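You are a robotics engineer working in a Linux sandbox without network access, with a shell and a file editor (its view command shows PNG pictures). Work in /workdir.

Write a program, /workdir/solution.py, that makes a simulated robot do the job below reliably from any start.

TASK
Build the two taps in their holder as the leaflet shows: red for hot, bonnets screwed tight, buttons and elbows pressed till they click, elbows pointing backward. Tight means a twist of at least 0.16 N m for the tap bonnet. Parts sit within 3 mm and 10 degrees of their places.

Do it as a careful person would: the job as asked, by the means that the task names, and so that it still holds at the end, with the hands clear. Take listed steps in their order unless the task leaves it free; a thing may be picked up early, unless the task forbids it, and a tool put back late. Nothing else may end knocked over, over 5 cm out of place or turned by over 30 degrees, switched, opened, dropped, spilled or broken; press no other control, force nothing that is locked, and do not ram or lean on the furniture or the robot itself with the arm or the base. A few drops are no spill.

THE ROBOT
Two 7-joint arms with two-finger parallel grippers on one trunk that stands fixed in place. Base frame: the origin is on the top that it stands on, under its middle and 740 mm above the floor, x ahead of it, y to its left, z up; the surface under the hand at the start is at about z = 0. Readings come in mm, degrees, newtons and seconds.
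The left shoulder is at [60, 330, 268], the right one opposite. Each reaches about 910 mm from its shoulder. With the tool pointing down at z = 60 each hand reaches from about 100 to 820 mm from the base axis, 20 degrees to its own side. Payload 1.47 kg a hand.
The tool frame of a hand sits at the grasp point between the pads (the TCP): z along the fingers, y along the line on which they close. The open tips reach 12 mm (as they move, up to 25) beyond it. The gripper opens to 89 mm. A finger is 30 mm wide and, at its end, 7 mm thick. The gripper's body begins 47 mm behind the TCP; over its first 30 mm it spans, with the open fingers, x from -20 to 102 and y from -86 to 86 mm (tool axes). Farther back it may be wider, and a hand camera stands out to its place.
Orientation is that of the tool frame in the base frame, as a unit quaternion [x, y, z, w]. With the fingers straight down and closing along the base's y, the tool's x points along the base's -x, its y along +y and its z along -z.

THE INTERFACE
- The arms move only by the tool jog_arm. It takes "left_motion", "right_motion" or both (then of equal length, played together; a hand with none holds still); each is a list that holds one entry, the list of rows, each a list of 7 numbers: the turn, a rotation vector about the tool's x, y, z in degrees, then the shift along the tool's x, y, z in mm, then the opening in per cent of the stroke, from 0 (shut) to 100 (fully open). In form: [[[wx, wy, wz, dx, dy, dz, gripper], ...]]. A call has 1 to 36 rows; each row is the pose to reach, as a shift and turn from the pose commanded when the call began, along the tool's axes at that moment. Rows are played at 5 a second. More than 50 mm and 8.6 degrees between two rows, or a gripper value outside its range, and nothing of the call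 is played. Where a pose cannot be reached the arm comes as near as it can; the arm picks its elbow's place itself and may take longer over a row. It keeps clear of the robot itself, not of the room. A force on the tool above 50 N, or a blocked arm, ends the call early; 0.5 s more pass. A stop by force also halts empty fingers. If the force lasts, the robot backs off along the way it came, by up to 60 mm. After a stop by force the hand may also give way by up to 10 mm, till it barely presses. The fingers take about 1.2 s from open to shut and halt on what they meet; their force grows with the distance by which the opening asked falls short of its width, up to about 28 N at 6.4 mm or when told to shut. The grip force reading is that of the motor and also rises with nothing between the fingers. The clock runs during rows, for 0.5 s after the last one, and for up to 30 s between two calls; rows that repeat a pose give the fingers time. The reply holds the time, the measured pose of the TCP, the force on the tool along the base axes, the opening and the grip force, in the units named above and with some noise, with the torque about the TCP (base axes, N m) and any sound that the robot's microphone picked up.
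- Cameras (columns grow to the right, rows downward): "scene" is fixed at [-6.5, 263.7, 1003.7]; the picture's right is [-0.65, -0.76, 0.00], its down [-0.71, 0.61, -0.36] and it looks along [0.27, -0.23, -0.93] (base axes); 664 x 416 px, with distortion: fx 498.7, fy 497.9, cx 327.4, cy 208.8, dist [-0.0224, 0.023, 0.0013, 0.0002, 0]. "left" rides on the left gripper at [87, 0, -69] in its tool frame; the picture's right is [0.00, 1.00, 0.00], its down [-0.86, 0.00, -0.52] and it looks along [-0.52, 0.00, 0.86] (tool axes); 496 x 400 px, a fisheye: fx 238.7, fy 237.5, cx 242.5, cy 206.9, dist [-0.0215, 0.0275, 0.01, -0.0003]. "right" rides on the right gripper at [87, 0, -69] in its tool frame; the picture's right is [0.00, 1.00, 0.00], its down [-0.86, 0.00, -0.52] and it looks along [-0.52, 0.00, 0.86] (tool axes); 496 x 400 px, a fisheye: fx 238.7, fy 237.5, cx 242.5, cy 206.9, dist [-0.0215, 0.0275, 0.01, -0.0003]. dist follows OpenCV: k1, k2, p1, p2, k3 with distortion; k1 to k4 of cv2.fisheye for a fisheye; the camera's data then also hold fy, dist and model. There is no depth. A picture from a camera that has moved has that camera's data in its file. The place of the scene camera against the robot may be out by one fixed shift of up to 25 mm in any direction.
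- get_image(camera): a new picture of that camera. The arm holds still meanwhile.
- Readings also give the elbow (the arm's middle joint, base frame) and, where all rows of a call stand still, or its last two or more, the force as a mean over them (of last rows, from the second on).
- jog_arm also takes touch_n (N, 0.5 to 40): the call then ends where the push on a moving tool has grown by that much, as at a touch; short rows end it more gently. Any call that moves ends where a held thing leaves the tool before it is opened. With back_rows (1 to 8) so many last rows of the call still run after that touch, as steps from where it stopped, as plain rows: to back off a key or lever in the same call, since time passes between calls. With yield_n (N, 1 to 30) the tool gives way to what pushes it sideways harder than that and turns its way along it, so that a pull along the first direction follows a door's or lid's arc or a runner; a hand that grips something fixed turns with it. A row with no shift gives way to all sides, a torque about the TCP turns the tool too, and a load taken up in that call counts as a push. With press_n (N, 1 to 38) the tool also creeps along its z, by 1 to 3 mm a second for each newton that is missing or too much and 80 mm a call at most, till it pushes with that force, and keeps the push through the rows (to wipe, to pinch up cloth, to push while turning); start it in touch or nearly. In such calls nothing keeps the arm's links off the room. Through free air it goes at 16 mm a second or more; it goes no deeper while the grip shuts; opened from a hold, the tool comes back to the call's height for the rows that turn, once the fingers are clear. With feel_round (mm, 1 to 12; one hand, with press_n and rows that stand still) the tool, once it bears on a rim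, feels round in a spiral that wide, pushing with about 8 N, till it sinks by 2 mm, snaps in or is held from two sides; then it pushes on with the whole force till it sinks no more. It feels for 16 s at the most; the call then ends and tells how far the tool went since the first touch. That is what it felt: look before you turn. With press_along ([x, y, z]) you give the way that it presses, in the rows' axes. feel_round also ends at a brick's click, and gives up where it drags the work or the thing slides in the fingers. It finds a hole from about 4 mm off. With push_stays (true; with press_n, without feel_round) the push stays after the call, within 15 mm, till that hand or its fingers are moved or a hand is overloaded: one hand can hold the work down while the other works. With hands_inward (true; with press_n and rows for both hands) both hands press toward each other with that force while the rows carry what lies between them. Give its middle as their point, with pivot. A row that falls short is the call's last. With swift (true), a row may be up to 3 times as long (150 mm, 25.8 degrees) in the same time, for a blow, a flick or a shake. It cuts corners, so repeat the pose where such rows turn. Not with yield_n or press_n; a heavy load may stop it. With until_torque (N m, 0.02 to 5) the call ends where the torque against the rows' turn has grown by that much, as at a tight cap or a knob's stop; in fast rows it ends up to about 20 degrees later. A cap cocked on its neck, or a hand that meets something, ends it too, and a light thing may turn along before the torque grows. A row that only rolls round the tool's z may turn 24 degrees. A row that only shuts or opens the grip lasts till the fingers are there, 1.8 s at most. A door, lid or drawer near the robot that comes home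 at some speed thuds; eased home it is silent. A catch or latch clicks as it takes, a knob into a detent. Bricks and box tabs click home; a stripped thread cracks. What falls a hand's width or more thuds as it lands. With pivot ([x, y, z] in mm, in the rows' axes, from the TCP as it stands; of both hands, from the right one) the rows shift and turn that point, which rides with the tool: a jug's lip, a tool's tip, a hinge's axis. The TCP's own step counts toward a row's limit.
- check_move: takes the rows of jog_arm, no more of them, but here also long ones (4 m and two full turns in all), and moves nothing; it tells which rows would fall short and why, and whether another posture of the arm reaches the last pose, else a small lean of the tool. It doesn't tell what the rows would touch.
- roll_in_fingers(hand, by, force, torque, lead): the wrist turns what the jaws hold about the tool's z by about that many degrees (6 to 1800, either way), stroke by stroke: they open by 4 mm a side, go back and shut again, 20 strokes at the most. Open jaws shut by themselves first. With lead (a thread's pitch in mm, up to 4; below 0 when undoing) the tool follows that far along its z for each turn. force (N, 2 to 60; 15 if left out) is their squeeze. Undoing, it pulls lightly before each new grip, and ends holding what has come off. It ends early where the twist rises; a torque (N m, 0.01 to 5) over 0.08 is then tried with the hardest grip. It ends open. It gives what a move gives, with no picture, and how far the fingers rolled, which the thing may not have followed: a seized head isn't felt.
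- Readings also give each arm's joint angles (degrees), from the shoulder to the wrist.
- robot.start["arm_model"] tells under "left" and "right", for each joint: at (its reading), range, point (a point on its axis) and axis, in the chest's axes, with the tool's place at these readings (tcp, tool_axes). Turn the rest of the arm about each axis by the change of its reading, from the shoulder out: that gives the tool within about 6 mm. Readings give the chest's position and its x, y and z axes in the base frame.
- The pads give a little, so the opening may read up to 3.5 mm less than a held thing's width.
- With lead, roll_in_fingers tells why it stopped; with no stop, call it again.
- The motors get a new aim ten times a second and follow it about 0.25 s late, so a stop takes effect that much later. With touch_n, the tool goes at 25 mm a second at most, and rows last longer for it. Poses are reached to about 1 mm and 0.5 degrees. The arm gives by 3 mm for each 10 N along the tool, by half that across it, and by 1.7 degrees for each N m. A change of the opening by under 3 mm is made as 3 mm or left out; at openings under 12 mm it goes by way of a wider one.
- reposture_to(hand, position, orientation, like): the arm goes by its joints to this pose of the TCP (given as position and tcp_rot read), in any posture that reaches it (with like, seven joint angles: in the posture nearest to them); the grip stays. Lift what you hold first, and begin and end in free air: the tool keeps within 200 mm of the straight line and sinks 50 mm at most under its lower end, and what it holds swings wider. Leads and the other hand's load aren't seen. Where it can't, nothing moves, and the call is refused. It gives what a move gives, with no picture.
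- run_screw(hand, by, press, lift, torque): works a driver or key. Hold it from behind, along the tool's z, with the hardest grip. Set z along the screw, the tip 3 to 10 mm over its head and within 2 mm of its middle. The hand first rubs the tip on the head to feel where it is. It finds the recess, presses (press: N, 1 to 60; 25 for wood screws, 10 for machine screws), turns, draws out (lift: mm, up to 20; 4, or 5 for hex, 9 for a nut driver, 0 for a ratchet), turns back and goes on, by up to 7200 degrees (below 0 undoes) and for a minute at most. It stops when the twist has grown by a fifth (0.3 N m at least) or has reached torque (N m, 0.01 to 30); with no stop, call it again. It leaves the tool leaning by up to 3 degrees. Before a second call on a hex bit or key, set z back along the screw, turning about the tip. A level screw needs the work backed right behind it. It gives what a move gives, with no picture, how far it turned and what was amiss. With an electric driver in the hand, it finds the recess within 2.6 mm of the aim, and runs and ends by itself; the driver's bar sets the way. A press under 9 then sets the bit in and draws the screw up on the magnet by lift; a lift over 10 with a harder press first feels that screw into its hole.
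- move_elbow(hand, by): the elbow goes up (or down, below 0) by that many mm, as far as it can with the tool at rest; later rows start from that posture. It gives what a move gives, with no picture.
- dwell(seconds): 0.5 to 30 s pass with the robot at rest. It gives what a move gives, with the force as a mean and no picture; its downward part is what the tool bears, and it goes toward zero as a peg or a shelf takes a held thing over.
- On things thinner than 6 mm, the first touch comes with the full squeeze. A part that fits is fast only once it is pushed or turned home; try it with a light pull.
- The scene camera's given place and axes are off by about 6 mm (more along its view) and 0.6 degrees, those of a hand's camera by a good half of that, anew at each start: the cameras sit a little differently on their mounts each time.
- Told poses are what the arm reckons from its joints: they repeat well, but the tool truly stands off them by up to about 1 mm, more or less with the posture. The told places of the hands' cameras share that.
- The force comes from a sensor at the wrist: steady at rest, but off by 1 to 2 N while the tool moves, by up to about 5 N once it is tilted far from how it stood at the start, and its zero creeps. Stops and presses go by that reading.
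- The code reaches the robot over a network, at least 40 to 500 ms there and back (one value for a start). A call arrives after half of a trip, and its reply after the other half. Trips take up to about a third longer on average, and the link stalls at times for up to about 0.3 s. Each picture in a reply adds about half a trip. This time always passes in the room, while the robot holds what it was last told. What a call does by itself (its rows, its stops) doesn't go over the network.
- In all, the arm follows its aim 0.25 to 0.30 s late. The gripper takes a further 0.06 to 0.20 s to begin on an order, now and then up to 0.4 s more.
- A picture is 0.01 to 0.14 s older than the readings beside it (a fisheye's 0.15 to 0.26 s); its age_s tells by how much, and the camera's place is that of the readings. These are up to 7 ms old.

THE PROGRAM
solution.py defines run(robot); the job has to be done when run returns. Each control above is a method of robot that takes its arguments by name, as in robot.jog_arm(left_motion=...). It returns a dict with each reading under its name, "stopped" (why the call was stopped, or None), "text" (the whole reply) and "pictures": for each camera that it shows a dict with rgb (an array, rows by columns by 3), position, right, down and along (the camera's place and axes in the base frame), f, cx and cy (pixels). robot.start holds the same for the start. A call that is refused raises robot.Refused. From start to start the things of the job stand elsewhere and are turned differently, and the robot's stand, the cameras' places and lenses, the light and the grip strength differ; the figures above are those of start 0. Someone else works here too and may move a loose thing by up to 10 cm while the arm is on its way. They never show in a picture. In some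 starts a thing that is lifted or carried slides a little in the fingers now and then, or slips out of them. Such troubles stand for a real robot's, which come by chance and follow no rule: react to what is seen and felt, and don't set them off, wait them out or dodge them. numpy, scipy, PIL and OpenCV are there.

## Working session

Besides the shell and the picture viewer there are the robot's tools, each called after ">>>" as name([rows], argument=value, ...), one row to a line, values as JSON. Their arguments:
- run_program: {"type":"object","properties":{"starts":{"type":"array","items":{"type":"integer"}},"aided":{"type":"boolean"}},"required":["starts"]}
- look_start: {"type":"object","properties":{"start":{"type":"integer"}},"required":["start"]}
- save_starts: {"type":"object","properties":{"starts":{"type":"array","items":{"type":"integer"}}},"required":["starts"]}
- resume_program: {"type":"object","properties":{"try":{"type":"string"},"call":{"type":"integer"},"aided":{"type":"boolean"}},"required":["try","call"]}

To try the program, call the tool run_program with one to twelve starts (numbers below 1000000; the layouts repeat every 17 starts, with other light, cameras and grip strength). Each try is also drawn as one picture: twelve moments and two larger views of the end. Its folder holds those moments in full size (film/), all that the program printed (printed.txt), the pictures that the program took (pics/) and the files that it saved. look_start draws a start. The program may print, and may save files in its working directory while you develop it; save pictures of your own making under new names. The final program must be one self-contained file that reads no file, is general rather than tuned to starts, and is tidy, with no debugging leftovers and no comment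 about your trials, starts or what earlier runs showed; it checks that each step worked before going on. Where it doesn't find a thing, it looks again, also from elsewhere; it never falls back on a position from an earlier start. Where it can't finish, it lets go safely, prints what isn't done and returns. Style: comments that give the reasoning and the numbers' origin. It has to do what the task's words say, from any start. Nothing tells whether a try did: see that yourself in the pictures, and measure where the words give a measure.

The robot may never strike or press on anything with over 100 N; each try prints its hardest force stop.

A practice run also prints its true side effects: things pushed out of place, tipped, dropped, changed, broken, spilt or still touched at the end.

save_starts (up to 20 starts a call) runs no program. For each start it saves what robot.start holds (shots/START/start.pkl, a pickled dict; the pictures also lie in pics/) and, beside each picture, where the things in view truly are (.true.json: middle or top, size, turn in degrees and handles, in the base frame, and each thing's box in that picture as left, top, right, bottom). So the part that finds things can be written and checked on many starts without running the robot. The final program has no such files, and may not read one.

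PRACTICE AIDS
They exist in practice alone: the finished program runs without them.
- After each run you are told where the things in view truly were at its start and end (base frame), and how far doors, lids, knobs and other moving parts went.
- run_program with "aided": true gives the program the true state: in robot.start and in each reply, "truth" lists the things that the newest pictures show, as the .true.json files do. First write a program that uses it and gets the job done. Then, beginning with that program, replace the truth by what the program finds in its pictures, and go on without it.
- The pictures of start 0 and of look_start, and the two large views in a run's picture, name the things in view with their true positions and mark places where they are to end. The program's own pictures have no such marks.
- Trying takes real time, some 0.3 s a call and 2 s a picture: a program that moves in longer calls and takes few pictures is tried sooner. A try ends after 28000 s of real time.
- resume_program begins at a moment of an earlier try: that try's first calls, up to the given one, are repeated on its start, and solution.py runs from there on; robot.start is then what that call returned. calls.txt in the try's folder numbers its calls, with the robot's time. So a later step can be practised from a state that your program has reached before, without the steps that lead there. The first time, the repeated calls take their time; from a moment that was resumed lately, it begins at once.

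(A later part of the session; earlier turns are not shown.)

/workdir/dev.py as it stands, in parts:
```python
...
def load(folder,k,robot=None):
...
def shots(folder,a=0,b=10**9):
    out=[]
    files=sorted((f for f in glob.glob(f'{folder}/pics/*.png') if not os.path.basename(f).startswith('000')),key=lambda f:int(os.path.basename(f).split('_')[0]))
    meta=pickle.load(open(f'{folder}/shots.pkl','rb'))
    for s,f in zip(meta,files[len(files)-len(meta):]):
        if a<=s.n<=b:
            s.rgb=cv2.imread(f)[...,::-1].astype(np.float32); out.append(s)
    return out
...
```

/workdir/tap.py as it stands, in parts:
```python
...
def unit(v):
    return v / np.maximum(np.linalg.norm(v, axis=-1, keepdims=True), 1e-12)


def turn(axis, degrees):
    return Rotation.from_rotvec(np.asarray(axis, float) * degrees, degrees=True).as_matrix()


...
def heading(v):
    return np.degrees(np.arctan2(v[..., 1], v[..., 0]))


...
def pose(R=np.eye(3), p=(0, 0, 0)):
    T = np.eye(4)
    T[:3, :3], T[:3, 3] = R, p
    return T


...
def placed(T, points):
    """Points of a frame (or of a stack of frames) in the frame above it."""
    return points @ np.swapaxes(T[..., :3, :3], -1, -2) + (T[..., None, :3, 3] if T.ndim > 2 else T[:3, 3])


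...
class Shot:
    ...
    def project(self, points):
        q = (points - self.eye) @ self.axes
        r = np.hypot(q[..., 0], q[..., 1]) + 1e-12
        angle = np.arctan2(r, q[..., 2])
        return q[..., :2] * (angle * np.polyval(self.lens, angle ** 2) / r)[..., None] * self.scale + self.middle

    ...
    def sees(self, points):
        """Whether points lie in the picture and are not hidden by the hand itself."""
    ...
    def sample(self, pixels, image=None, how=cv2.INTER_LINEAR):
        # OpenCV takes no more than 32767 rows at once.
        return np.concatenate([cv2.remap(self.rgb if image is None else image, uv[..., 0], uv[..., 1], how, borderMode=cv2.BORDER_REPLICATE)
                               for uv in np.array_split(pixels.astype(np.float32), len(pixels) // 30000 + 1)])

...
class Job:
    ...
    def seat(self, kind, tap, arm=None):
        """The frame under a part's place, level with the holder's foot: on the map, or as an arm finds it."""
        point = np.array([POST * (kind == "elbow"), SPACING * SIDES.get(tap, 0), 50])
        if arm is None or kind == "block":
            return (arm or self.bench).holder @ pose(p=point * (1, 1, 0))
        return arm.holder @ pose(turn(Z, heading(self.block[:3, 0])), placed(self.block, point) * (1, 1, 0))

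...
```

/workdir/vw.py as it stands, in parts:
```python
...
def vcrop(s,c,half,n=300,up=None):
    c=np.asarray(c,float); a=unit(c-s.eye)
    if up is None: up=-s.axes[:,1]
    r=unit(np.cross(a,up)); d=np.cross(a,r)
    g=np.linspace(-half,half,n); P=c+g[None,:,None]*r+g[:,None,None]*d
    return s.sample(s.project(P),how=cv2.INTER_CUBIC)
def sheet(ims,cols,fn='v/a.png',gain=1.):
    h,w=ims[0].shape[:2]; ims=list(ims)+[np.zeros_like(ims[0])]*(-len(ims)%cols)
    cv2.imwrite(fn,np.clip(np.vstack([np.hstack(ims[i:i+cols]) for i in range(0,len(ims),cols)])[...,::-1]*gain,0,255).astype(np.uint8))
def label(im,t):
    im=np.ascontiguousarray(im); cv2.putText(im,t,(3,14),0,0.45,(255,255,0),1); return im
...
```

>>> run_program(starts=[126,128,132,135,110,107], aided=true)

```text
start 126: the program ran to its end; ended at 1463 s after 1002 calls; force stops 0; side effects: none; picture: runs/029_start126/film.png
truly, at the start (base frame, mm): tap block middle [386.0, -120.0, 28.0], turned -104.0 degrees; valve seal middle [438.0, 118.0, 6.0], turned -48.0 degrees; red plunger middle [506.0, 374.0, 23.0], turned 96.0 degrees; spring middle [193.0, 235.0, 7.0], turned -64.0 degrees; brass washer middle [375.0, 285.0, 16.0], turned -90.0 degrees; valve seal middle [284.0, -109.0, 6.0], turned -34.0 degrees; blue plunger middle [345.0, 415.0, 23.0], turned -144.0 degrees; spring middle [220.0, 102.0, 7.0], turned -17.0 degrees; brass washer middle [375.0, 225.0, 16.0], turned -90.0 degrees; tap bonnet middle [577.0, -318.0, 12.0], turned 111.0 degrees; red push button middle [179.0, 174.0, 7.0], turned 165.0 degrees; red hose elbow middle [289.0, -210.0, 8.0], turned -2.0 degrees; tap bonnet middle [312.0, -403.0, 12.0], turned 176.0 degrees; blue push button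 middle [249.0, 358.0, 13.0], turned -166.0 degrees; blue hose elbow middle [462.0, -352.0, 8.0], turned 86.0 degrees; tap leaflet middle [601.0, -30.0, 133.0], turned -96.0 degrees
truly, at the end (base frame, mm): tap block middle [320.0, 31.0, 38.0], turned -90.0 degrees; tap bonnet middle [298.0, -11.0, 68.0], turned -175.0 degrees; red push button middle [298.0, 73.0, 95.0], turned 147.0 degrees; red hose elbow middle [343.0, 79.0, 65.0], turned 42.0 degrees; tap bonnet middle [298.0, 73.0, 68.0], turned -109.0 degrees; blue push button middle [298.0, -11.0, 95.0], turned 163.0 degrees; blue hose elbow middle [462.0, -352.0, 8.0], turned 86.0 degrees; filter housing middle [268.0, 492.0, 58.0], turned -90.0 degrees; filter housing middle [363.0, 492.0, 58.0], turned -90.0 degrees; white cartridge middle [258.0, 582.0, 35.0], turned -90.0 degrees; green cartridge middle [333.0, 582.0, 35.0], turned -90.0 degrees; filter housing middle [458.0, 492.0, 58.0], turned -90.0 degrees; black cartridge middle [408.0, 582.0, 35.0], turned -90.0 degrees; check valve middle [433.0, 700.0, 9.0], turned -90.0 degrees; filter base middle [308.0, 810.0, 29.0], turned -90.0 degrees; parts board middle [348.0, 285.0, 7.0], turned -90.0 degrees
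The red tap's seal: the seal is no longer where it was seen.
The red tap's elbow: no hand can stand upright there.
The red tap's elbow: no hand can stand upright there.
The red tap's elbow: no hand can stand upright there.
The red tap's elbow: no hand can stand upright there.
The red tap's elbow: no hand can stand upright there.
The red tap's elbow: no hand can stand upright there.
The red tap's elbow: no hand can stand upright there.
The red tap's elbow: no hand can stand upright there.
The red tap's elbow: no hand can stand upright there.
The red tap's elbow: no hand can stand upright there.
The red tap's elbow: no hand can stand upright there.
The red tap's elbow: no hand can stand upright there.
Stopped: the red tap's elbow could not be fitted. Not done: elbow (red), elbow (blue)

start 128: the program ran to its end; ended at 1994 s after 1374 calls; force stops 0; side effects: none; picture: runs/029_start128/film.png
truly, at the start (base frame, mm): tap block middle [193.0, -71.0, 28.0], turned -7.0 degrees; valve seal middle [421.0, 101.0, 6.0], turned 75.0 degrees; red plunger middle [210.0, 273.0, 23.0], turned 88.0 degrees; spring middle [73.0, 189.0, 7.0], turned 158.0 degrees; brass washer middle [375.0, 385.0, 16.0], turned -90.0 degrees; valve seal middle [399.0, 471.0, 12.0], turned -118.0 degrees; blue plunger middle [239.0, 192.0, 23.0], turned 96.0 degrees; spring middle [435.0, 145.0, 7.0], turned -98.0 degrees; brass washer middle [375.0, 325.0, 16.0], turned -90.0 degrees; tap bonnet middle [362.0, -99.0, 12.0], turned -15.0 degrees; red push button middle [442.0, 220.0, 7.0], turned -177.0 degrees; red hose elbow middle [385.0, -10.0, 8.0], turned -75.0 degrees; tap bonnet middle [213.0, -203.0, 12.0], turned 74.0 degrees; blue push button middle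 [487.0, 467.0, 7.0], turned 124.0 degrees; blue hose elbow middle [225.0, 87.0, 8.0], turned 31.0 degrees; tap leaflet middle [595.0, 98.0, 133.0], turned -88.0 degrees
truly, at the end (base frame, mm): tap block middle [321.0, 130.0, 38.0], turned -90.0 degrees; valve seal middle [298.0, 88.0, 65.0], turned 68.0 degrees; red plunger middle [210.0, 273.0, 23.0], turned 88.0 degrees; spring middle [73.0, 189.0, 7.0], turned 158.0 degrees; brass washer middle [375.0, 385.0, 16.0], turned -90.0 degrees; valve seal middle [299.0, 171.0, 44.0], turned 174.0 degrees; blue plunger middle [239.0, 192.0, 23.0], turned 96.0 degrees; spring middle [435.0, 145.0, 7.0], turned -98.0 degrees; brass washer middle [375.0, 325.0, 16.0], turned -90.0 degrees; tap bonnet middle [362.0, -99.0, 12.0], turned -15.0 degrees; red push button middle [442.0, 220.0, 7.0], turned -177.0 degrees; red hose elbow middle [385.0, -10.0, 8.0], turned -75.0 degrees; tap bonnet middle [213.0, -203.0, 12.0], turned 74.0 degrees; blue push button middle [487.0, 467.0, 7.0], turned 124.0 degrees; blue hose elbow middle [225.0, 87.0, 8.0], turned 31.0 degrees; filter housing middle [268.0, 592.0, 58.0], turned -90.0 degrees
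The blue tap's seal: it is not on its seat.
The blue tap's seal: it was not found.
The blue tap's seal: it was not found.
The blue tap's seal: it was not found.
The blue tap's seal: it was not found.
The blue tap's seal: it was not found.
The blue tap's seal: it was not found.
The blue tap's seal: it was not found.
The blue tap's seal: it was not found.
The blue tap's seal: it was not found.
The blue tap's seal: it was not found.
The blue tap's seal: it was not found.
Stopped: the blue tap's seal could not be fitted. Not done: seal (blue), plunger (red), plunger (blue), spring (red), spring (blue), washer (red), washer (blue), bonnet (red), bonnet (blue), button (red), button (blue), elbow (red), elbow (blue)

start 132: the program ran to its end; ended at 1829 s after 985 calls; force stops 0; side effects: none; picture: runs/029_start132/film.png
truly, at the start (base frame, mm): tap block middle [118.0, -194.0, 28.0], turned 20.0 degrees; valve seal middle [172.0, -27.0, 6.0], turned 17.0 degrees; red plunger middle [94.0, 225.0, 23.0], turned -4.0 degrees; spring middle [303.0, 134.0, 13.0], turned -153.0 degrees; brass washer middle [375.0, 185.0, 16.0], turned -90.0 degrees; valve seal middle [497.0, 159.0, 6.0], turned 80.0 degrees; blue plunger middle [423.0, -59.0, 23.0], turned 129.0 degrees; spring middle [149.0, 25.0, 7.0], turned -122.0 degrees; brass washer middle [375.0, 125.0, 16.0], turned -90.0 degrees; tap bonnet middle [413.0, -181.0, 12.0], turned 78.0 degrees; red push button middle [199.0, 205.0, 7.0], turned 101.0 degrees; red hose elbow middle [531.0, -435.0, 8.0], turned 93.0 degrees; tap bonnet middle [218.0, -434.0, 12.0], turned 43.0 degrees; blue push button middle [365.0, 63.0, 7.0], turned 119.0 degrees; blue hose elbow middle [448.0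, -301.0, 8.0], turned 179.0 degrees; tap leaflet middle [621.0, -80.0, 133.0], turned -89.0 degrees
truly, at the end (base frame, mm): tap block middle [320.0, -70.0, 38.0], turned -90.0 degrees; tap bonnet middle [297.0, -28.0, 68.0], turned 98.0 degrees; red push button middle [297.0, -29.0, 95.0], turned 102.0 degrees; red hose elbow middle [340.0, -24.0, 65.0], turned 61.0 degrees; tap bonnet middle [298.0, -112.0, 68.0], turned 120.0 degrees; blue push button middle [299.0, -112.0, 95.0], turned 103.0 degrees; blue hose elbow middle [448.0, -301.0, 8.0], turned 179.0 degrees; white cartridge middle [258.0, 482.0, 35.0], turned -90.0 degrees; filter housing middle [268.0, 392.0, 58.0], turned -90.0 degrees; green cartridge middle [333.0, 482.0, 35.0], turned -90.0 degrees; filter housing middle [363.0, 392.0, 58.0], turned -90.0 degrees; black cartridge middle [408.0, 482.0, 35.0], turned -90.0 degrees; filter housing middle [458.0, 392.0, 58.0], turned -90.0 degrees; filter base middle [308.0, 710.0, 29.0], turned -90.0 degrees; flow knob middle [433.0, 547.0, 8.0], turned -90.0 degrees; check valve middle [433.0, 600.0, 9.0], turned -90.0 degrees
The red tap's elbow: no hand can stand upright there.
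The red tap's elbow: no hand can stand upright there.
The red tap's elbow: no hand can stand upright there.
The red tap's elbow: no hand can stand upright there.
The red tap's elbow: no hand can stand upright there.
The red tap's elbow: no hand can stand upright there.
The red tap's elbow: no hand can stand upright there.
The red tap's elbow: no hand can stand upright there.
The red tap's elbow: no hand can stand upright there.
The red tap's elbow: no hand can stand upright there.
The red tap's elbow: no hand can stand upright there.
The red tap's elbow: no hand can stand upright there.
Stopped: the red tap's elbow could not be fitted. Not done: elbow (red), elbow (blue)

start 135: the program ran to its end; ended at 1440 s after 994 calls; force stops 0; side effects: none; picture: runs/029_start135/film.png
truly, at the start (base frame, mm): tap block middle [284.0, -207.0, 28.0], turned -1.0 degrees; valve seal middle [225.0, 333.0, 6.0], turned 171.0 degrees; red plunger middle [160.0, 28.0, 23.0], turned 118.0 degrees; spring middle [443.0, 331.0, 7.0], turned 0.0 degrees; brass washer middle [375.0, 185.0, 16.0], turned -90.0 degrees; valve seal middle [175.0, -73.0, 6.0], turned -90.0 degrees; blue plunger middle [184.0, -32.0, 23.0], turned -109.0 degrees; spring middle [153.0, 228.0, 7.0], turned -130.0 degrees; brass washer middle [375.0, 125.0, 16.0], turned -90.0 degrees; tap bonnet middle [447.0, -226.0, 12.0], turned -137.0 degrees; red push button middle [462.0, 70.0, 7.0], turned -148.0 degrees; red hose elbow middle [230.0, -299.0, 8.0], turned 25.0 degrees; tap bonnet middle [423.0, -118.0, 12.0], turned 66.0 degrees; blue push button middle [514.0, 327.0, 7.0], turned -45.0 degrees; blue hose elbow middle [386.0, -314.0, 8.0], turned 179.0 degrees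; parts board middle [348.0, 185.0, 7.0], turned -90.0 degrees
truly, at the end (base frame, mm): tap block middle [320.0, -70.0, 38.0], turned -90.0 degrees; tap bonnet middle [298.0, -112.0, 68.0], turned -110.0 degrees; red push button middle [298.0, -28.0, 95.0], turned -164.0 degrees; red hose elbow middle [343.0, -22.0, 65.0], turned 39.0 degrees; tap bonnet middle [298.0, -28.0, 68.0], turned 94.0 degrees; blue push button middle [298.0, -113.0, 95.0], turned -91.0 degrees; blue hose elbow middle [386.0, -314.0, 8.0], turned 179.0 degrees; white cartridge middle [258.0, 482.0, 35.0], turned -90.0 degrees; filter housing middle [268.0, 392.0, 58.0], turned -90.0 degrees; green cartridge middle [333.0, 482.0, 35.0], turned -90.0 degrees; filter housing middle [363.0, 392.0, 58.0], turned -90.0 degrees; black cartridge middle [408.0, 482.0, 35.0], turned -90.0 degrees; filter housing middle [458.0, 392.0, 58.0], turned -90.0 degrees; filter base middle [308.0, 710.0, 29.0], turned -90.0 degrees; flow knob middle [433.0, 547.0, 8.0], turned -90.0 degrees; check valve middle [433.0, 600.0, 9.0], turned -90.0 degrees
The red tap's elbow: no hand can stand upright there.
The red tap's elbow: no hand can stand upright there.
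The red tap's elbow: no hand can stand upright there.
The red tap's elbow: no hand can stand upright there.
The red tap's elbow: no hand can stand upright there.
The red tap's elbow: no hand can stand upright there.
The red tap's elbow: no hand can stand upright there.
The red tap's elbow: no hand can stand upright there.
The red tap's elbow: no hand can stand upright there.
The red tap's elbow: no hand can stand upright there.
The red tap's elbow: no hand can stand upright there.
The red tap's elbow: no hand can stand upright there.
Stopped: the red tap's elbow could not be fitted. Not done: elbow (red), elbow (blue)

start 110: the program ran to its end; ended at 1534 s after 1065 calls; force stops 0; side effects: none; picture: runs/029_start110/film.png
truly, at the start (base frame, mm): tap block middle [342.0, -110.0, 28.0], turned -165.0 degrees; valve seal middle [430.0, 26.0, 6.0], turned -160.0 degrees; red plunger middle [405.0, 428.0, 23.0], turned -152.0 degrees; spring middle [317.0, 207.0, 13.0], turned 58.0 degrees; brass washer middle [366.0, 278.0, 16.0], turned -92.0 degrees; valve seal middle [437.0, 291.0, 12.0], turned -66.0 degrees; blue plunger middle [197.0, 160.0, 23.0], turned 70.0 degrees; spring middle [337.0, 340.0, 13.0], turned -135.0 degrees; brass washer middle [365.0, 218.0, 16.0], turned -92.0 degrees; tap bonnet middle [249.0, -256.0, 12.0], turned 121.0 degrees; red push button middle [467.0, 95.0, 7.0], turned -20.0 degrees; red hose elbow middle [506.0, -258.0, 8.0], turned 70.0 degrees; tap bonnet middle [428.0, -238.0, 12.0], turned -103.0 degrees; blue push button middle [295.0, 388.0, 7.0], turned -90.0 degrees; blue hose elbow middle [338.0, -267.0, 8.0], turned -79.0 degrees; tap leaflet middle [613.0, 27.0, 133.0], turned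 -87.0 degrees
truly, at the end (base frame, mm): tap block middle [320.0, 30.0, 38.0], turned -90.0 degrees; tap bonnet middle [298.0, -12.0, 68.0], turned 140.0 degrees; red push button middle [298.0, 72.0, 95.0], turned -35.0 degrees; red hose elbow middle [343.0, 78.0, 65.0], turned 39.0 degrees; tap bonnet middle [298.0, 72.0, 68.0], turned -56.0 degrees; blue push button middle [298.0, -12.0, 95.0], turned -111.0 degrees; blue hose elbow middle [338.0, -267.0, 8.0], turned -79.0 degrees; filter housing middle [268.0, 492.0, 58.0], turned -90.0 degrees; filter housing middle [363.0, 492.0, 58.0], turned -90.0 degrees; white cartridge middle [258.0, 582.0, 35.0], turned -90.0 degrees; green cartridge middle [333.0, 582.0, 35.0], turned -90.0 degrees; filter housing middle [458.0, 492.0, 58.0], turned -90.0 degrees; black cartridge middle [408.0, 582.0, 35.0], turned -90.0 degrees; flow knob middle [433.0, 647.0, 8.0], turned -90.0 degrees; check valve middle [433.0, 700.0, 9.0], turned -90.0 degrees; filter base middle [308.0, 810.0, 29.0], turned -90.0 degrees
The red tap's spring: the fingers met something on the way to the spring.
The red tap's spring: the fingers met something on the way to the spring.
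The red tap's spring: the fingers met something on the way to the spring.
The red tap's elbow: no hand can stand upright there.
The red tap's elbow: no hand can stand upright there.
The red tap's elbow: no hand can stand upright there.
The red tap's elbow: no hand can stand upright there.
The red tap's elbow: no hand can stand upright there.
The red tap's elbow: no hand can stand upright there.
The red tap's elbow: no hand can stand upright there.
The red tap's elbow: no hand can stand upright there.
The red tap's elbow: no hand can stand upright there.
The red tap's elbow: no hand can stand upright there.
The red tap's elbow: no hand can stand upright there.
The red tap's elbow: no hand can stand upright there.
Stopped: the red tap's elbow could not be fitted. Not done: elbow (red), elbow (blue)

start 107: the program ran to its end; ended at 1682 s after 1086 calls; force stops 0; side effects: none; picture: runs/029_start107/film.png
truly, at the start (base frame, mm): tap block middle [402.0, -325.0, 28.0], turned 75.0 degrees; valve seal middle [426.0, 136.0, 6.0], turned -66.0 degrees; red plunger middle [212.0, 79.0, 23.0], turned 58.0 degrees; spring middle [441.0, 219.0, 13.0], turned -130.0 degrees; brass washer middle [375.0, 285.0, 16.0], turned -90.0 degrees; valve seal middle [215.0, 2.0, 6.0], turned 161.0 degrees; blue plunger middle [486.0, 406.0, 23.0], turned 3.0 degrees; spring middle [404.0, 422.0, 7.0], turned -3.0 degrees; brass washer middle [375.0, 225.0, 16.0], turned -90.0 degrees; tap bonnet middle [150.0, 37.0, 12.0], turned -44.0 degrees; red push button middle [288.0, 172.0, 7.0], turned -68.0 degrees; red hose elbow middle [119.0, -163.0, 8.0], turned 84.0 degrees; tap bonnet middle [289.0, -191.0, 12.0], turned 138.0 degrees; blue push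 button middle [164.0, 277.0, 7.0], turned 107.0 degrees; blue hose elbow middle [404.0, -30.0, 8.0], turned 149.0 degrees; parts board middle [348.0, 285.0, 7.0], turned -90.0 degrees
truly, at the end (base frame, mm): tap block middle [320.0, 30.0, 38.0], turned -90.0 degrees; tap bonnet middle [298.0, -12.0, 68.0], turned -21.0 degrees; red push button middle [298.0, 72.0, 95.0], turned -84.0 degrees; red hose elbow middle [341.0, 76.0, 65.0], turned 60.0 degrees; tap bonnet middle [298.0, 72.0, 68.0], turned 166.0 degrees; blue push button middle [299.0, -12.0, 95.0], turned 77.0 degrees; blue hose elbow middle [404.0, -30.0, 8.0], turned 149.0 degrees; filter housing middle [268.0, 492.0, 58.0], turned -90.0 degrees; filter housing middle [363.0, 492.0, 58.0], turned -90.0 degrees; white cartridge middle [258.0, 582.0, 35.0], turned -90.0 degrees; green cartridge middle [333.0, 582.0, 35.0], turned -90.0 degrees; filter housing middle [458.0, 492.0, 58.0], turned -90.0 degrees; black cartridge middle [408.0, 582.0, 35.0], turned -90.0 degrees; flow knob middle [433.0, 647.0, 8.0], turned -90.0 degrees; check valve middle [433.0, 700.0, 9.0], turned -90.0 degrees; filter base middle [308.0, 810.0, 29.0], turned -90.0 degrees
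The red tap's elbow: no hand can stand upright there.
The red tap's elbow: no hand can stand upright there.
The red tap's elbow: no hand can stand upright there.
The red tap's elbow: no hand can stand upright there.
The red tap's elbow: no hand can stand upright there.
The red tap's elbow: no hand can stand upright there.
The red tap's elbow: no hand can stand upright there.
The red tap's elbow: no hand can stand upright there.
The red tap's elbow: no hand can stand upright there.
The red tap's elbow: no hand can stand upright there.
The red tap's elbow: no hand can stand upright there.
The red tap's elbow: no hand can stand upright there.
Stopped: the red tap's elbow could not be fitted. Not done: elbow (red), elbow (blue)
```

```bash
cd /workdir
grep -v "TROUBLE in upright\|look elbow" runs/029_start110/log.txt | cut -c1-200 | sed 's/the force on the tool changed by as muc/touch/'; grep "look elbow" runs/029_start110/log.txt | head -2 | cut -c1-220
```

```text
  92 cal right 9 0.99 [ 0.1 -2.4  6.5 -0.1 -0.2 -0.1  0.3] [298.1  30.   -0.4]
 136 cal left 9 1.0 [ 3.1  1.1  8.6  0.2  0.1  0.3 -0.2] [298.   30.    0.3]
 161 found ['blocw', 'bonnw', 'bonnw', 'buttb', 'buttr', 'elbob', 'elbor', 'plunb', 'plunr', 'sealo', 'sealo', 'spris', 'spris', 'washb', 'washb'] []
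 161 ==== 0 block white t184 cpu16
 174  inspect right block [ 339.9 -101.3   34.5] score 0.72 moved [-0.6  0.2 -0.5] true-est [0.2 0.3 0.5] tilt 0/0
 182  picked right lean 0 w 5.0 width 8.0 grip at [-0.2  0.  19.1]
 187  in hand False [1.2 0.1] 0.46 w 8.0 lean 0 true-est [ 1.2 -0.3 -0.3] tilt 0/0
 189    * jog_arm stopped in row 7 (right hand): touch  [0.2, -0.4, -0.9]
 192  let go at [ 0.4 -0.1 10.6] F [ 0.1 -0.1 -0.7] w 8.0
 206  look block block [0.3 0.5 9.8] [ 0.  -0.4 -0.1] part [0.3 0.5 9.8] rot [ 0.  -0.4 -0.1] score 0.69 true-est [-0.7  0.6  0.4] tilt 0/0 stem 
 206 ==== 1 seal red t249 cpu18
 220  inspect left seal [436.9 291.4  12. ] score 0.76 moved [-0.3 -0.2 -0.8] true-est [ 0.5 -0.3  0.8] tilt 0/0
 228  picked left lean 0 w 4.0 width 16.8 grip at [ 0.1  0.  22.9]
 232  in hand False [ 0.7 -0.2] 0.26 w 16.8 lean 0 true-est [ 0.2 -0.2 -0.8] tilt 0/0
 234  let go at [ 0.1 42.9 62.8] F [0.1 0.1 0.1] w 16.8
 247  look seal block [0.4 0.7 9.4] [ 0.1 -0.5 -0.1] part [ 0.1 42.5 38. ] rot [ 0.   0.  -0.1] score 1.00 true-est [-0.  -0.5 -0.3] tilt 0/0 stem 
 247 ==== 2 seal blue t296 cpu20
 259  inspect left seal [429.2  25.5   6. ] score 0.71 moved [ 0.6  0.2 -0.4] true-est [0.2 0.3 0.4] tilt 0/0
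 267  picked left lean 0 w 4.0 width 16.8 grip at [ 0.3  0.  22.4]
 271  in hand False [0.3 0.1] 0.32 w 16.8 lean 0 true-est [-0.4 -0.5 -0.5] tilt 1/0
 273  let go at [ -0.4 -41.8  63.8] F [0.2 0.1 0.2] w 16.8
 286  look seal block [0.6 0.5 9.5] [-0.1 -0.5  0. ] part [ -0.1 -41.4  38. ] rot [ 0.   0.  -0.1] score 1.00 true-est [ 0.1 -0.6 -0.3] tilt 0/0 stem 
 286 ==== 3 plunger red t340 cpu22
 300  inspect left plunger [403.8 428.1  12.7] score 0.76 moved [-0.  -0.3 -0.6] true-est [1.2 0.1 0.6] tilt 0/0
 309  picked left lean 30 w 4.6 width 6.0 grip at [ 0.4  0.  29.5]
 313  in hand True [11.1 -0.2] 0.61 w 6.0 lean 30 true-est [  6.3   0.2 -10.3] tilt 0/0
 317  in hand True [3.4 0.3] 0.56 w 6.0 lean 30 true-est [  7.4   0.8 -12.7] tilt 0/0
 320  in hand False [ 1.3 -0.3] 0.71 w 6.0 lean 30 true-est [  7.7   0.5 -12.8] tilt 0/0
 322  let go at [ 0.4 43.3 49.9] F [ 2.3  1.2 -1.5] w 6.0
 335  look plunger block [0.4 0.5 9.6] [-0.2 -0.5 -0. ] part [-0.2 42.1 48.9] rot [ 0.4  0.5 -0. ] score 0.89 true-est [0.  0.  0.8] tilt 0/1 stem [ 0.2 41.8 94.9]
 335 ==== 4 plunger blue t399 cpu26
 350  inspect right plunger [196.2 160.1  12.7] score 0.73 moved [ 0.6 -0.5 -0.6] true-est [0.2 0.4 0.6] tilt 0/0
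 358  picked right lean 0 w 5.0 width 6.0 grip at [-0.4  0.  29.1]
 362  in hand False [-0.9  0.4] 0.7 w 6.0 lean 0 true-est [-0.4 -0.1 -0.1] tilt 0/0
 364  let go at [ -0.  -41.2  49.9] F [-0.1 -0.3  0.2] w 6.0
 377  look plunger block [ 0.1  0.3 10. ] [-0.2 -0.2 -0.1] part [ -0.1 -41.2  49.5] rot [ 0.1 -0.1  0. ] score 0.81 true-est [0.  0.2 0.9] tilt 0/0 stem [ -0.1 -41.3  95.5]
 377 ==== 5 spring red t455 cpu27
 391  inspect left spring [316.  206.8  12.5] score 0.71 moved [0.9 0.2 0. ] true-est [0.1 0.  0.5] tilt 0/0
 397    * jog_arm stopped in row 8 (left hand): touchh  [0.1, 0.1, 0.9]
 398 TROUBLE in pick the fingers met something on the way to the spring
 413  inspect left spring [316.9 207.   12.5] score 0.69 moved [-0.2 -0.1  0. ] true-est [0.3 0.1 0.5] tilt 0/0
 419    * jog_arm stopped in row 8 (left hand): touchh  [-0.1, 0.1, 1.3]
 420 TROUBLE in pick the fingers met something on the way to the spring
 435  inspect left spring [316.7 206.9  12.5] score 0.65 moved [0.1 0.  0. ] true-est [0.2 0.1 0.5] tilt 0/0
 441    * jog_arm stopped in row 8 (left hand): touchh  [0.2, 0.2, 1.4]
 442 TROUBLE in pick the fingers met something on the way to the spring
 457  inspect left spring [316.8 206.9  12.5] score 0.65 moved [-0.1  0.   0. ] true-est [0.3 0.1 0.5] tilt 0/0
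 465  picked left lean 0 w 4.7 width 12.8 grip at [ 0.5  0.  21.7]
 469  in hand False [-1.  0.] 0.25 w 12.8 lean 0 true-est [-0.4  0.  -1.5] tilt 0/0
 471  let go at [-0.2 42.6 63.1] F [0.3 0.2 0.1] w 12.8
 485  look spring block [0.5 0.6 9.8] [-0.3 -0.4 -0.1] part [-0.3 42.4 55. ] rot [ 0.   0.  -0.1] score 0.63 true-est [-0.6 -0.4 -0.3] tilt 0/0 stem [ 0.3 41.9 94.9]
 485 ==== 6 spring blue t586 cpu33
 498  inspect left spring [336.  340.   12.5] score 0.64 moved [3.5 0.3 0. ] true-est [ 0.5 -0.3  0.5] tilt 0/0
 506  picked left lean 0 w 4.7 width 12.8 grip at [ 0.1  0.  21.7]
 510  in hand False [-1.  0.] 0.41 w 12.8 lean 0 true-est [ 0.5  0.1 -0.5] tilt 0/0
 512  let go at [ -0.1 -41.4  63.3] F [0.2 0.2 0.2] w 12.8
 526  look spring block [0.3 0.3 9.6] [-0.2 -0.4 -0. ] part [  0.1 -42.7  55. ] rot [ 0.   0.  -0.1] score 0.63 true-est [-0.1 -0.3 -0.3] tilt 0/0 stem [ -0.2 -41.2  94.9]
 526 ==== 7 washer red t636 cpu35
 538  inspect left washer [369.9 278.2  15.5] score 0.79 moved [-0.3  0.7  0.1] true-est [0.4 0.1 0.4] tilt 0/0
 546  picked left lean 0 w 4.8 width 17.7 grip at [-0.2  0.  24.1]
 550  in hand False [0.2 0.6] 0.76 w 17.7 lean 0 true-est [ 0.2  0.9 -0.5] tilt 1/0
 552  let go at [ 0.1 42.6 70.1] F [0.4 0.2 0.1] w 17.7
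 566  look washer block [0.2 0.2 9.7] [-0.4 -0.6 -0.1] part [ 0.1 41.5 68.7] rot [ 0.9 -0.5 -7.2] score 0.81 true-est [0.  0.6 0.5] tilt 0/1 stem [ 0.  41.6 94.9]
 566 ==== 8 washer blue t681 cpu36
 578  inspect left washer [367.9 218.7  15.5] score 0.82 moved [0.5 0.2 0.1] true-est [0.7 0.1 0.4] tilt 0/0
 586  picked left lean 0 w 4.8 width 17.7 grip at [ 0.3  0.  23.9]
 590  in hand False [0.5 0.4] 0.76 w 17.7 lean 0 true-est [ 0.4  0.3 -0. ] tilt 1/0
 592  let go at [ -0.1 -41.5  69. ] F [ 0.3  0.1 -0.4] w 17.7
 606  look washer block [0.4 0.3 9.7] [-0.5 -0.3 -0.1] part [ -0.3 -41.9  68.5] rot [ 0.7 -1.1 -1.2] score 0.79 true-est [ 0.3 -0.   0.7] tilt 0/1 stem [ -0.2 -41.4  95. ]
 606 ==== 9 bonnet red t727 cpu38
 619  inspect right bonnet [ 428.  -238.    11.7] score 0.85 moved [-0.  -0.6 -0.9] true-est [0.  0.6 0.9] tilt 0/0
 627  picked right lean 0 w 5.0 width 34.9 grip at [ 0.8  0.  21.2]
 631  in hand False [-0.7  0.3] 0.73 w 34.9 lean 0 true-est [-0.2 -0.  -1.2] tilt 0/0
 633  let go at [ 0.1 42.2 63.5] F [-0.2 -0.1 -1.1] w 34.9
 647  look bonnet block [0.1 0.4 9.6] [-0.5 -0.6 -0.1] part [-0.2 42.8 63.4] rot [ 0.7 -0.3 -0.2] score 0.84 true-est [0.2 0.4 1. ] tilt 0/1 stem 
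 658    * roll_in_fingers the twist at the wrist rose to the torque asked for  [0.0, -0.1, -0.5]
 659  screwed True
 670  look bonnet block [0.4 0.1 9.7] [-0.5 -0.7  0.5] part [-0.2 42.3 55.7] rot [ 0.5 -0.4 -2.5] score 0.88 true-est [ 0.2 -0.2  0.7] tilt 0/1 stem 
 670 ==== 10 bonnet blue t929 cpu40
 687  inspect left bonnet [ 249.2 -256.    11.7] score 0.91 moved [ 0.4 -0.4 -0.4] true-est [-0.6  0.4  0.4] tilt 0/0
 695  picked left lean 0 w 5.0 width 34.9 grip at [ 0.3  0.  20.5]
 699  in hand False [-0.9  0.3] 0.73 w 34.9 lean 0 true-est [-1.4 -0.6 -0.7] tilt 0/0
 701  let go at [  0.3 -41.2  63.8] F [ 0.9  0.3 -1.1] w 34.9
 715  look bonnet block [ 0.5 -0.6  9.3] [-0.4 -0.8 -0.2] part [  0.1 -41.8  63.1] rot [ 1.3 -0.3  0.9] score 0.84 true-est [-0.   0.1  0.6] tilt 0/1 stem 
 726    * roll_in_fingers the twist at the wrist rose to the torque asked for  [0.5, -0.2, -0.2]
 727  screwed True
 741  look bonnet block [0.5 0.1 8.7] [ 0.  -1.   0.1] part [ -0.3 -42.1  54.9] rot [-0.8  0.3 -2.4] score 0.85 true-est [ 0.2 -0.   0.8] tilt 0/1 stem 
 741 ==== 11 button red t1161 cpu42
 755  inspect left button [466.7  94.5   7. ] score 0.84 moved [ 0.4  0.4 -0.4] true-est [-0.   0.1  0.4] tilt 0/0
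 763  picked left lean 0 w 4.7 width 23.6 grip at [-0.5  0.  21.9]
 767  in hand False [-0.2 -0.3] 0.55 w 23.6 lean 0 true-est [ 0.1 -0.9 -0.4] tilt 0/0
 769  let go at [-0.6 42.1 89.2] F [ 0.6 -0.1 -0.4] w 23.6
 782  look button block [0.1 0.2 9.1] [-0.1 -0.9 -0.1] part [-0.4 41.7 88.5] rot [ 1.9 -1.4 -1.8] score 0.85 true-est [-0.3 -0.5  0.2] tilt 0/2 stem 
 791    * jog_arm  snap [-2.1, 2.4, 12.8]
 792  press True
 801  look button block [-0.   0.1  9.3] [ 0.  -0.8  0.1] part [-0.  42.4 87.5] rot [ 3.   0.1 -2.9] score 0.86 true-est [ 0.1 -0.1  0.2] tilt 0/3 stem 
 801 ==== 12 button blue t1229 cpu44
 815  inspect right button [295.1 387.1   7. ] score 0.88 moved [ 0.1  0.7 -1. ] true-est [-0.2  0.2  1. ] tilt 0/0
 823  picked right lean -20 w 3.9 width 24.0 grip at [13.1  0.  23.4]
 827  in hand False [-0.9  0.3] 0.56 w 24.0 lean -20 true-est [-0.4  0.2 -1.6] tilt 0/0
 829  let go at [ -0.7 -41.6  88.6] F [ 0.   0.2 -0.5] w 24.0
 844  look button block [ 0.1 -0.1  9.3] [ 0.2 -0.8  0.1] part [ -0.7 -42.4  88.8] rot [ 0.3  0.1 -0.5] score 0.84 true-est [-0.3  0.5  0.6] tilt 0/0 stem 
 848    * jog_arm stopped in row 9 (right hand): touch  [-0.2, -0.1, 0.9]
 853    * jog_arm  snap [-0.6, -1.0, 9.6]
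 854  press True
 866  look button block [0.3 0.2 8.9] [ 0.3 -0.8  0.1] part [ -0.  -41.6  87.5] rot [ 0.5 -0.1  0.1] score 0.89 true-est [-0.  -0.3  0.8] tilt 0/1 stem 
 866 ==== 13 elbow red t1322 cpu49
 882  inspect left elbow [ 503.4 -263.5   10.1] score 0.73 moved [ 0.6  0.8 -0.4] true-est [-0.2  0.2 -0.5] tilt 90/90
 897  inspect right elbow [ 504.  -262.7    9.7] score 0.73 moved [-0.5 -0.8 -0.4] true-est [ 0.3  1.  -0.1] tilt 90/90
 906  picked right lean 50 w 4.0 width 20.7 grip at [-11.1   0.   20.2]
 913  in hand False [ 0.6 -0. ] 0.27 w 20.7 lean -40 true-est [ 1.4 -0.7 -0.8] tilt 0/0
 915  let go at [49.5 42.  51.8] F [-0.4  0.3  0.2] w 20.7
1063 TROUBLE in fit the red tap's elbow could not be fitted
1065 END t1534 cpu58
 931  look elbow block [ 0.1 -0.2  9.1] [ 0.1 -0.8  0.2] part [50.  41.5 52.7] rot [ -0.6   1.5 128. ] score 0.49 true-est [-0.2 -0.1 -0.6] tilt 0/1 stem 
 943  look elbow block [ 0.1 -0.3  9.4] [-0.1 -0.7  0.3] part [49.8 41.9 51.5] rot [  2.    2.1 129.3] score 0.52 true-est [-0.3 -0.2  0.3] tilt 0/2 stem 
```

```bash
cd /workdir && sed -n '/==== 1 /,/search/p' runs/029_start128/log.txt | cut -c1-200 | head -30; grep -h "in hand" runs/029*/log.txt | grep -v "False" | cut -c1-150; grep -h "TROUBLE\|REFUSED\|failed\|views" runs/029*/log.txt | grep -v "upright\|not found" | cut -c1-150; grep -h END runs/029*/log.txt
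```

```text
 196 ==== 1 seal red t310 cpu18
 209  inspect left seal [400.4 471.4  12. ] score 0.79 moved [-0.8  0.8 -0.6] true-est [-0.6 -1.2  0.6] tilt 0/0
 217  picked left lean 0 w 4.0 width 16.8 grip at [ 0.4  0.  23.1]
 221  in hand False [ 1.1 -0. ] 0.31 w 16.8 lean 0 true-est [ 1.   0.5 -1.7] tilt 1/0
 223  let go at [ 0.7 41.5 63. ] F [ 0.2 -0.4  0.3] w 16.8
 236  look seal block [ 0.6  0.2 10. ] [-0.5 -0.2 -0.1] part [ 0.7 41.7 38. ] rot [ 0.   0.  -0.1] score 1.00 true-est [-0.2 -1.   0.1] tilt 0/0 stem 
 236 ==== 2 seal blue t382 cpu20
 250  inspect left seal [421.4 100.4   6. ] score 0.53 moved [ 0.4  0.9 -0.3] true-est [-0.8 -0.3  0.3] tilt 0/0
 258  picked left lean 0 w 4.0 width 16.8 grip at [ 0.2  0.  23.7]
 262  in hand False [-2.7  0. ] 0.32 w 16.8 lean 0 true-est [ 0.5 -0.1 -1.4] tilt 1/0
 264    * jog_arm stopped in row 6 (left hand): the force on the tool changed by as much  [-0.1, -0.7, 0.9]
 265  let go at [  1.  -41.4  64.1] F [ 0.1 -0.6  0.4] w 16.8
 278  look seal block [ 0.2 -0.4 10.5] [-0.6 -0.2  0.1] part [  0.3 -41.4  38. ] rot [ 0.   0.  -0.1] score -0.91 true-est [-1.3 -0.9 21.1] tilt 19/0 stem 
 278  NOT SEATED
 296  search [298.7  88.2  43.9] [('washer', array([376., 325.,  15.])), ('bonnet', array([362., -99.,  12.])), ('bonnet', array([ 213., -204.,   12.])), ('washer', array([376., 385.,  15.])), ('butto
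 354  in hand True [-2.6 -0.2] 0.64 w 5.9 lean 0 true-est [-0.4 -0.4  1.6] tilt 0/0
 313  in hand True [11.1 -0.2] 0.61 w 6.0 lean 30 true-est [  6.3   0.2 -10.3] tilt 0/0
 317  in hand True [3.4 0.3] 0.56 w 6.0 lean 30 true-est [  7.4   0.8 -12.7] tilt 0/0
 234  in hand True [-2.1 -0.1] 0.55 w 16.4 lean -10 true-est [-0.3  0.3  1. ] tilt 1/0
 364  in hand True [-2.5  0.3] 0.56 w 6.0 lean 0 true-est [-1.   0.2  1.8] tilt 0/0
1084 TROUBLE in fit the red tap's elbow could not be fitted
 398 TROUBLE in pick the fingers met something on the way to the spring
 420 TROUBLE in pick the fingers met something on the way to the spring
 442 TROUBLE in pick the fingers met something on the way to the spring
1063 TROUBLE in fit the red tap's elbow could not be fitted
 224 TROUBLE in pick the seal is no longer where it was seen
1000 TROUBLE in fit the red tap's elbow could not be fitted
1373 TROUBLE in fit the blue tap's seal could not be fitted
 984 TROUBLE in fit the red tap's elbow could not be fitted
 259 REFUSED reposture_to it found no way there; nothing moved
 259    repost failed right [ 65.  52.  28.  44. -39.  99. -54.] [ 68.  57.  25.  52. -38.  86. -54.]
 261 REFUSED reposture_to it found no way there; nothing moved
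 261    repost failed right [ 66.  60.  27.  43. -40.  92. -54.] [ 68.  57.  25.  52. -38.  86. -54.]
 263 REFUSED reposture_to it found no way there; nothing moved
 263    repost failed right [ 64.  61.  25.  35. -38.  99. -54.] [ 68.  57.  25.  52. -38.  86. -54.]
 263 TROUBLE in travel the right arm finds no way to [254. 305. 116.]
 269 REFUSED reposture_to it found no way there; nothing moved
 269    repost failed right [  42.   -3.    7.   88.  119.   90. -142.] [  69.   31.    0.  112.  119.   33. -142.]
 992 TROUBLE in fit the red tap's elbow could not be fitted
1086 END t1682 cpu59
1065 END t1534 cpu58
1002 END t1463 cpu60
1374 END t1994 cpu115
 985 END t1829 cpu62
 994 END t1440 cpu57
```

```bash
cd /workdir && cat vw.py old.py t7.py | head -80; ls runs/007_start2
```

```text
from tap import *
import pickle,glob,sys
def ld(f):
    s=pickle.load(open(f,'rb')); s.rgb=s.rgb.astype(np.float32); s.gauge(); return s
def vcrop(s,c,half,n=300,up=None):
    c=np.asarray(c,float); a=unit(c-s.eye)
    if up is None: up=-s.axes[:,1]
    r=unit(np.cross(a,up)); d=np.cross(a,r)
    g=np.linspace(-half,half,n); P=c+g[None,:,None]*r+g[:,None,None]*d
    return s.sample(s.project(P),how=cv2.INTER_CUBIC)
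def sheet(ims,cols,fn='v/a.png',gain=1.):
    h,w=ims[0].shape[:2]; ims=list(ims)+[np.zeros_like(ims[0])]*(-len(ims)%cols)
    cv2.imwrite(fn,np.clip(np.vstack([np.hstack(ims[i:i+cols]) for i in range(0,len(ims),cols)])[...,::-1]*gain,0,255).astype(np.uint8))
def label(im,t):
    im=np.ascontiguousarray(im); cv2.putText(im,t,(3,14),0,0.45,(255,255,0),1); return im
if __name__=='__main__':
    fs=[f for a in sys.argv[2:] for f in sorted(glob.glob(a))]
    ims=[label(vcrop(s:=ld(f),placed(s.tool,np.array([0,0,30.])),float(sys.argv[1])),f.split('/')[-1][:-4]) for f in fs]
    sheet(ims,4,gain=1.4)
from tap import *
import pickle,vw
def old(f):
    m=pickle.load(open('mount2.pkl','rb')); out=[]
    for name,side,pic,p,R,*_ in pickle.load(open(f,'rb')):
        class A: pass
        A.side=side; A.pose=pose(R,p); A.width=88.8; A.mount=np.r_[m[side][:6],0]
        s=Shot(pic,A); s.name=name; out.append(s)
    return out
def draw(s,parts,c,half,n=220,gain=1.5):
    c=np.asarray(c,float); im=np.ascontiguousarray(vw.vcrop(s,c,half,n))*gain
    a=unit(c-s.eye); r=unit(np.cross(a,-s.axes[:,1])); d=np.cross(a,r); D=np.linalg.norm(c-s.eye)
    for q in parts:
        e=q.edges(placed(np.linalg.inv(q.T),s.eye)); P=placed(q.T,e[:,0])-s.eye; P=P*(D/(P@a))[:,None]
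        for u,v in zip(P@r,P@d): cv2.circle(im,(int(round((u+half)/(2*half)*(n-1))),int(round((v+half)/(2*half)*(n-1)))),1,(0,255,0),-1)
    return im
import dev,vw,sys,re
from tap import *
def inhand(folders,kind=None):
    out=[]
    for f in folders:
        L=open(f+'/log.txt').read().split('\n'); step=None; S={s.n:s for s in dev.shots(f)}
        for l in L:
            if '====' in l: step=l.split()[3:5]
            if ' picked ' in l: picked=l
            if ' in hand ' in l and (kind is None or step[0]==kind): out.append((S[int(l.split()[0])],step,picked,l))
    return out
if __name__=='__main__':
    I=inhand(sys.argv[2:],sys.argv[1])
    vw.sheet([vw.label(vw.vcrop(s,placed(s.tool,np.array([0,0,22.])),22,200)*1.5,' '.join(l.split('[')[1].split(']')[0].split())) for s,st,p,l in I[:21]],7)
calls.txt
film
film.png
pics
printed.txt
shots.pkl
shots2.pkl
solution.py
```

```bash
cd /workdir && cat > d.py <<'E'
import dev,vw,old
from tap import *
f='runs/029_start128'
S=dev.shots(f,250,280); n,job=dev.load(f,2)
c=job.seat('seal','blue')[:3,3]+62*Z
ims=[]
for s in S:
    p=placed(s.tool,np.array([0,0,25.])) if s.n in(262,) or s.n<262 else c
    ims.append(vw.label(vw.vcrop(s,p,30,250)*1.4,str(s.n)))
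f='runs/029_start110'
S=dev.shots(f,378,397)
for s in S[:5]: ims.append(vw.label(vw.vcrop(s,np.array([317,207,10.]),45,250)*1.8,str(s.n)))
vw.sheet(ims[-10:],5)
E
python3 d.py
```

```text
(no output)
```

View /workdir/v/a.png

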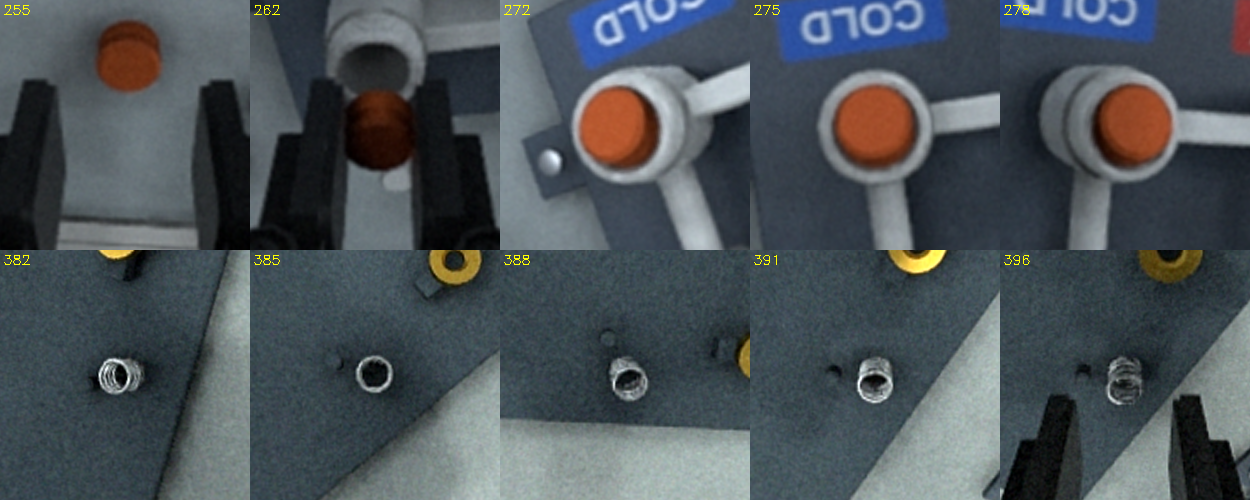

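```bash
cd /workdir && cat > d.py <<'E'
import dev,vw,old
from tap import *
ims=[]
for f,k in (('runs/029_start110',1),('runs/029_start126',1),('runs/029_start132',1)):
    n,job=dev.load(f,k); B=job.bench; T=B.board
    if T[0,1]<0: T=T@pose(turn(Z,180))
    print(T[:3,3],heading(T[:3,0]),[placed(np.linalg.inv(T),p.middle).round(1) for p in B.loose if p.kind=='washer'])
    S=[s for s in dev.shots(f,170,700)]
    g=np.arange(-100,100,0.5); P=placed(T,np.stack([*np.meshgrid(g,g,indexing='xy'),np.full((400,400),10)],-1))
    acc=np.zeros((400,400,3)); W=np.zeros((400,400))+1e-9
    for s in S:
        if np.linalg.norm((s.eye-T[:3,3])[:2])<160 and s.width<2:
            w=s.sees(P)*unit(s.eye-P)[...,2]**40
            acc+=w[...,None]*s.sample(s.project(P)); W+=w
    im=acc/W[...,None]*2.2
    for v in range(-100,100,20):
        i=int((v+100)*2); im[i,:6]=im[:6,i]=(255,255,0) if v else (255,0,0)
    ims.append(im)
vw.sheet(ims,3)
E
python3 d.py
```

```text
[339.4 279.2   0. ] -1.7401267021622273 [array([ 26.6, -60.3,  15.5]), array([26.7, -0.1, 15.5])]
[348. 287.   0.] -0.022159269557041235 [array([ 27. , -60.3,  15.5]), array([27. , -0.4, 15.5])]
[347.6 185.9   0. ] -179.9506187685183 [array([-27.1,  60. ,  15.5]), array([-27.1,   0.1,  15.5])]
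```

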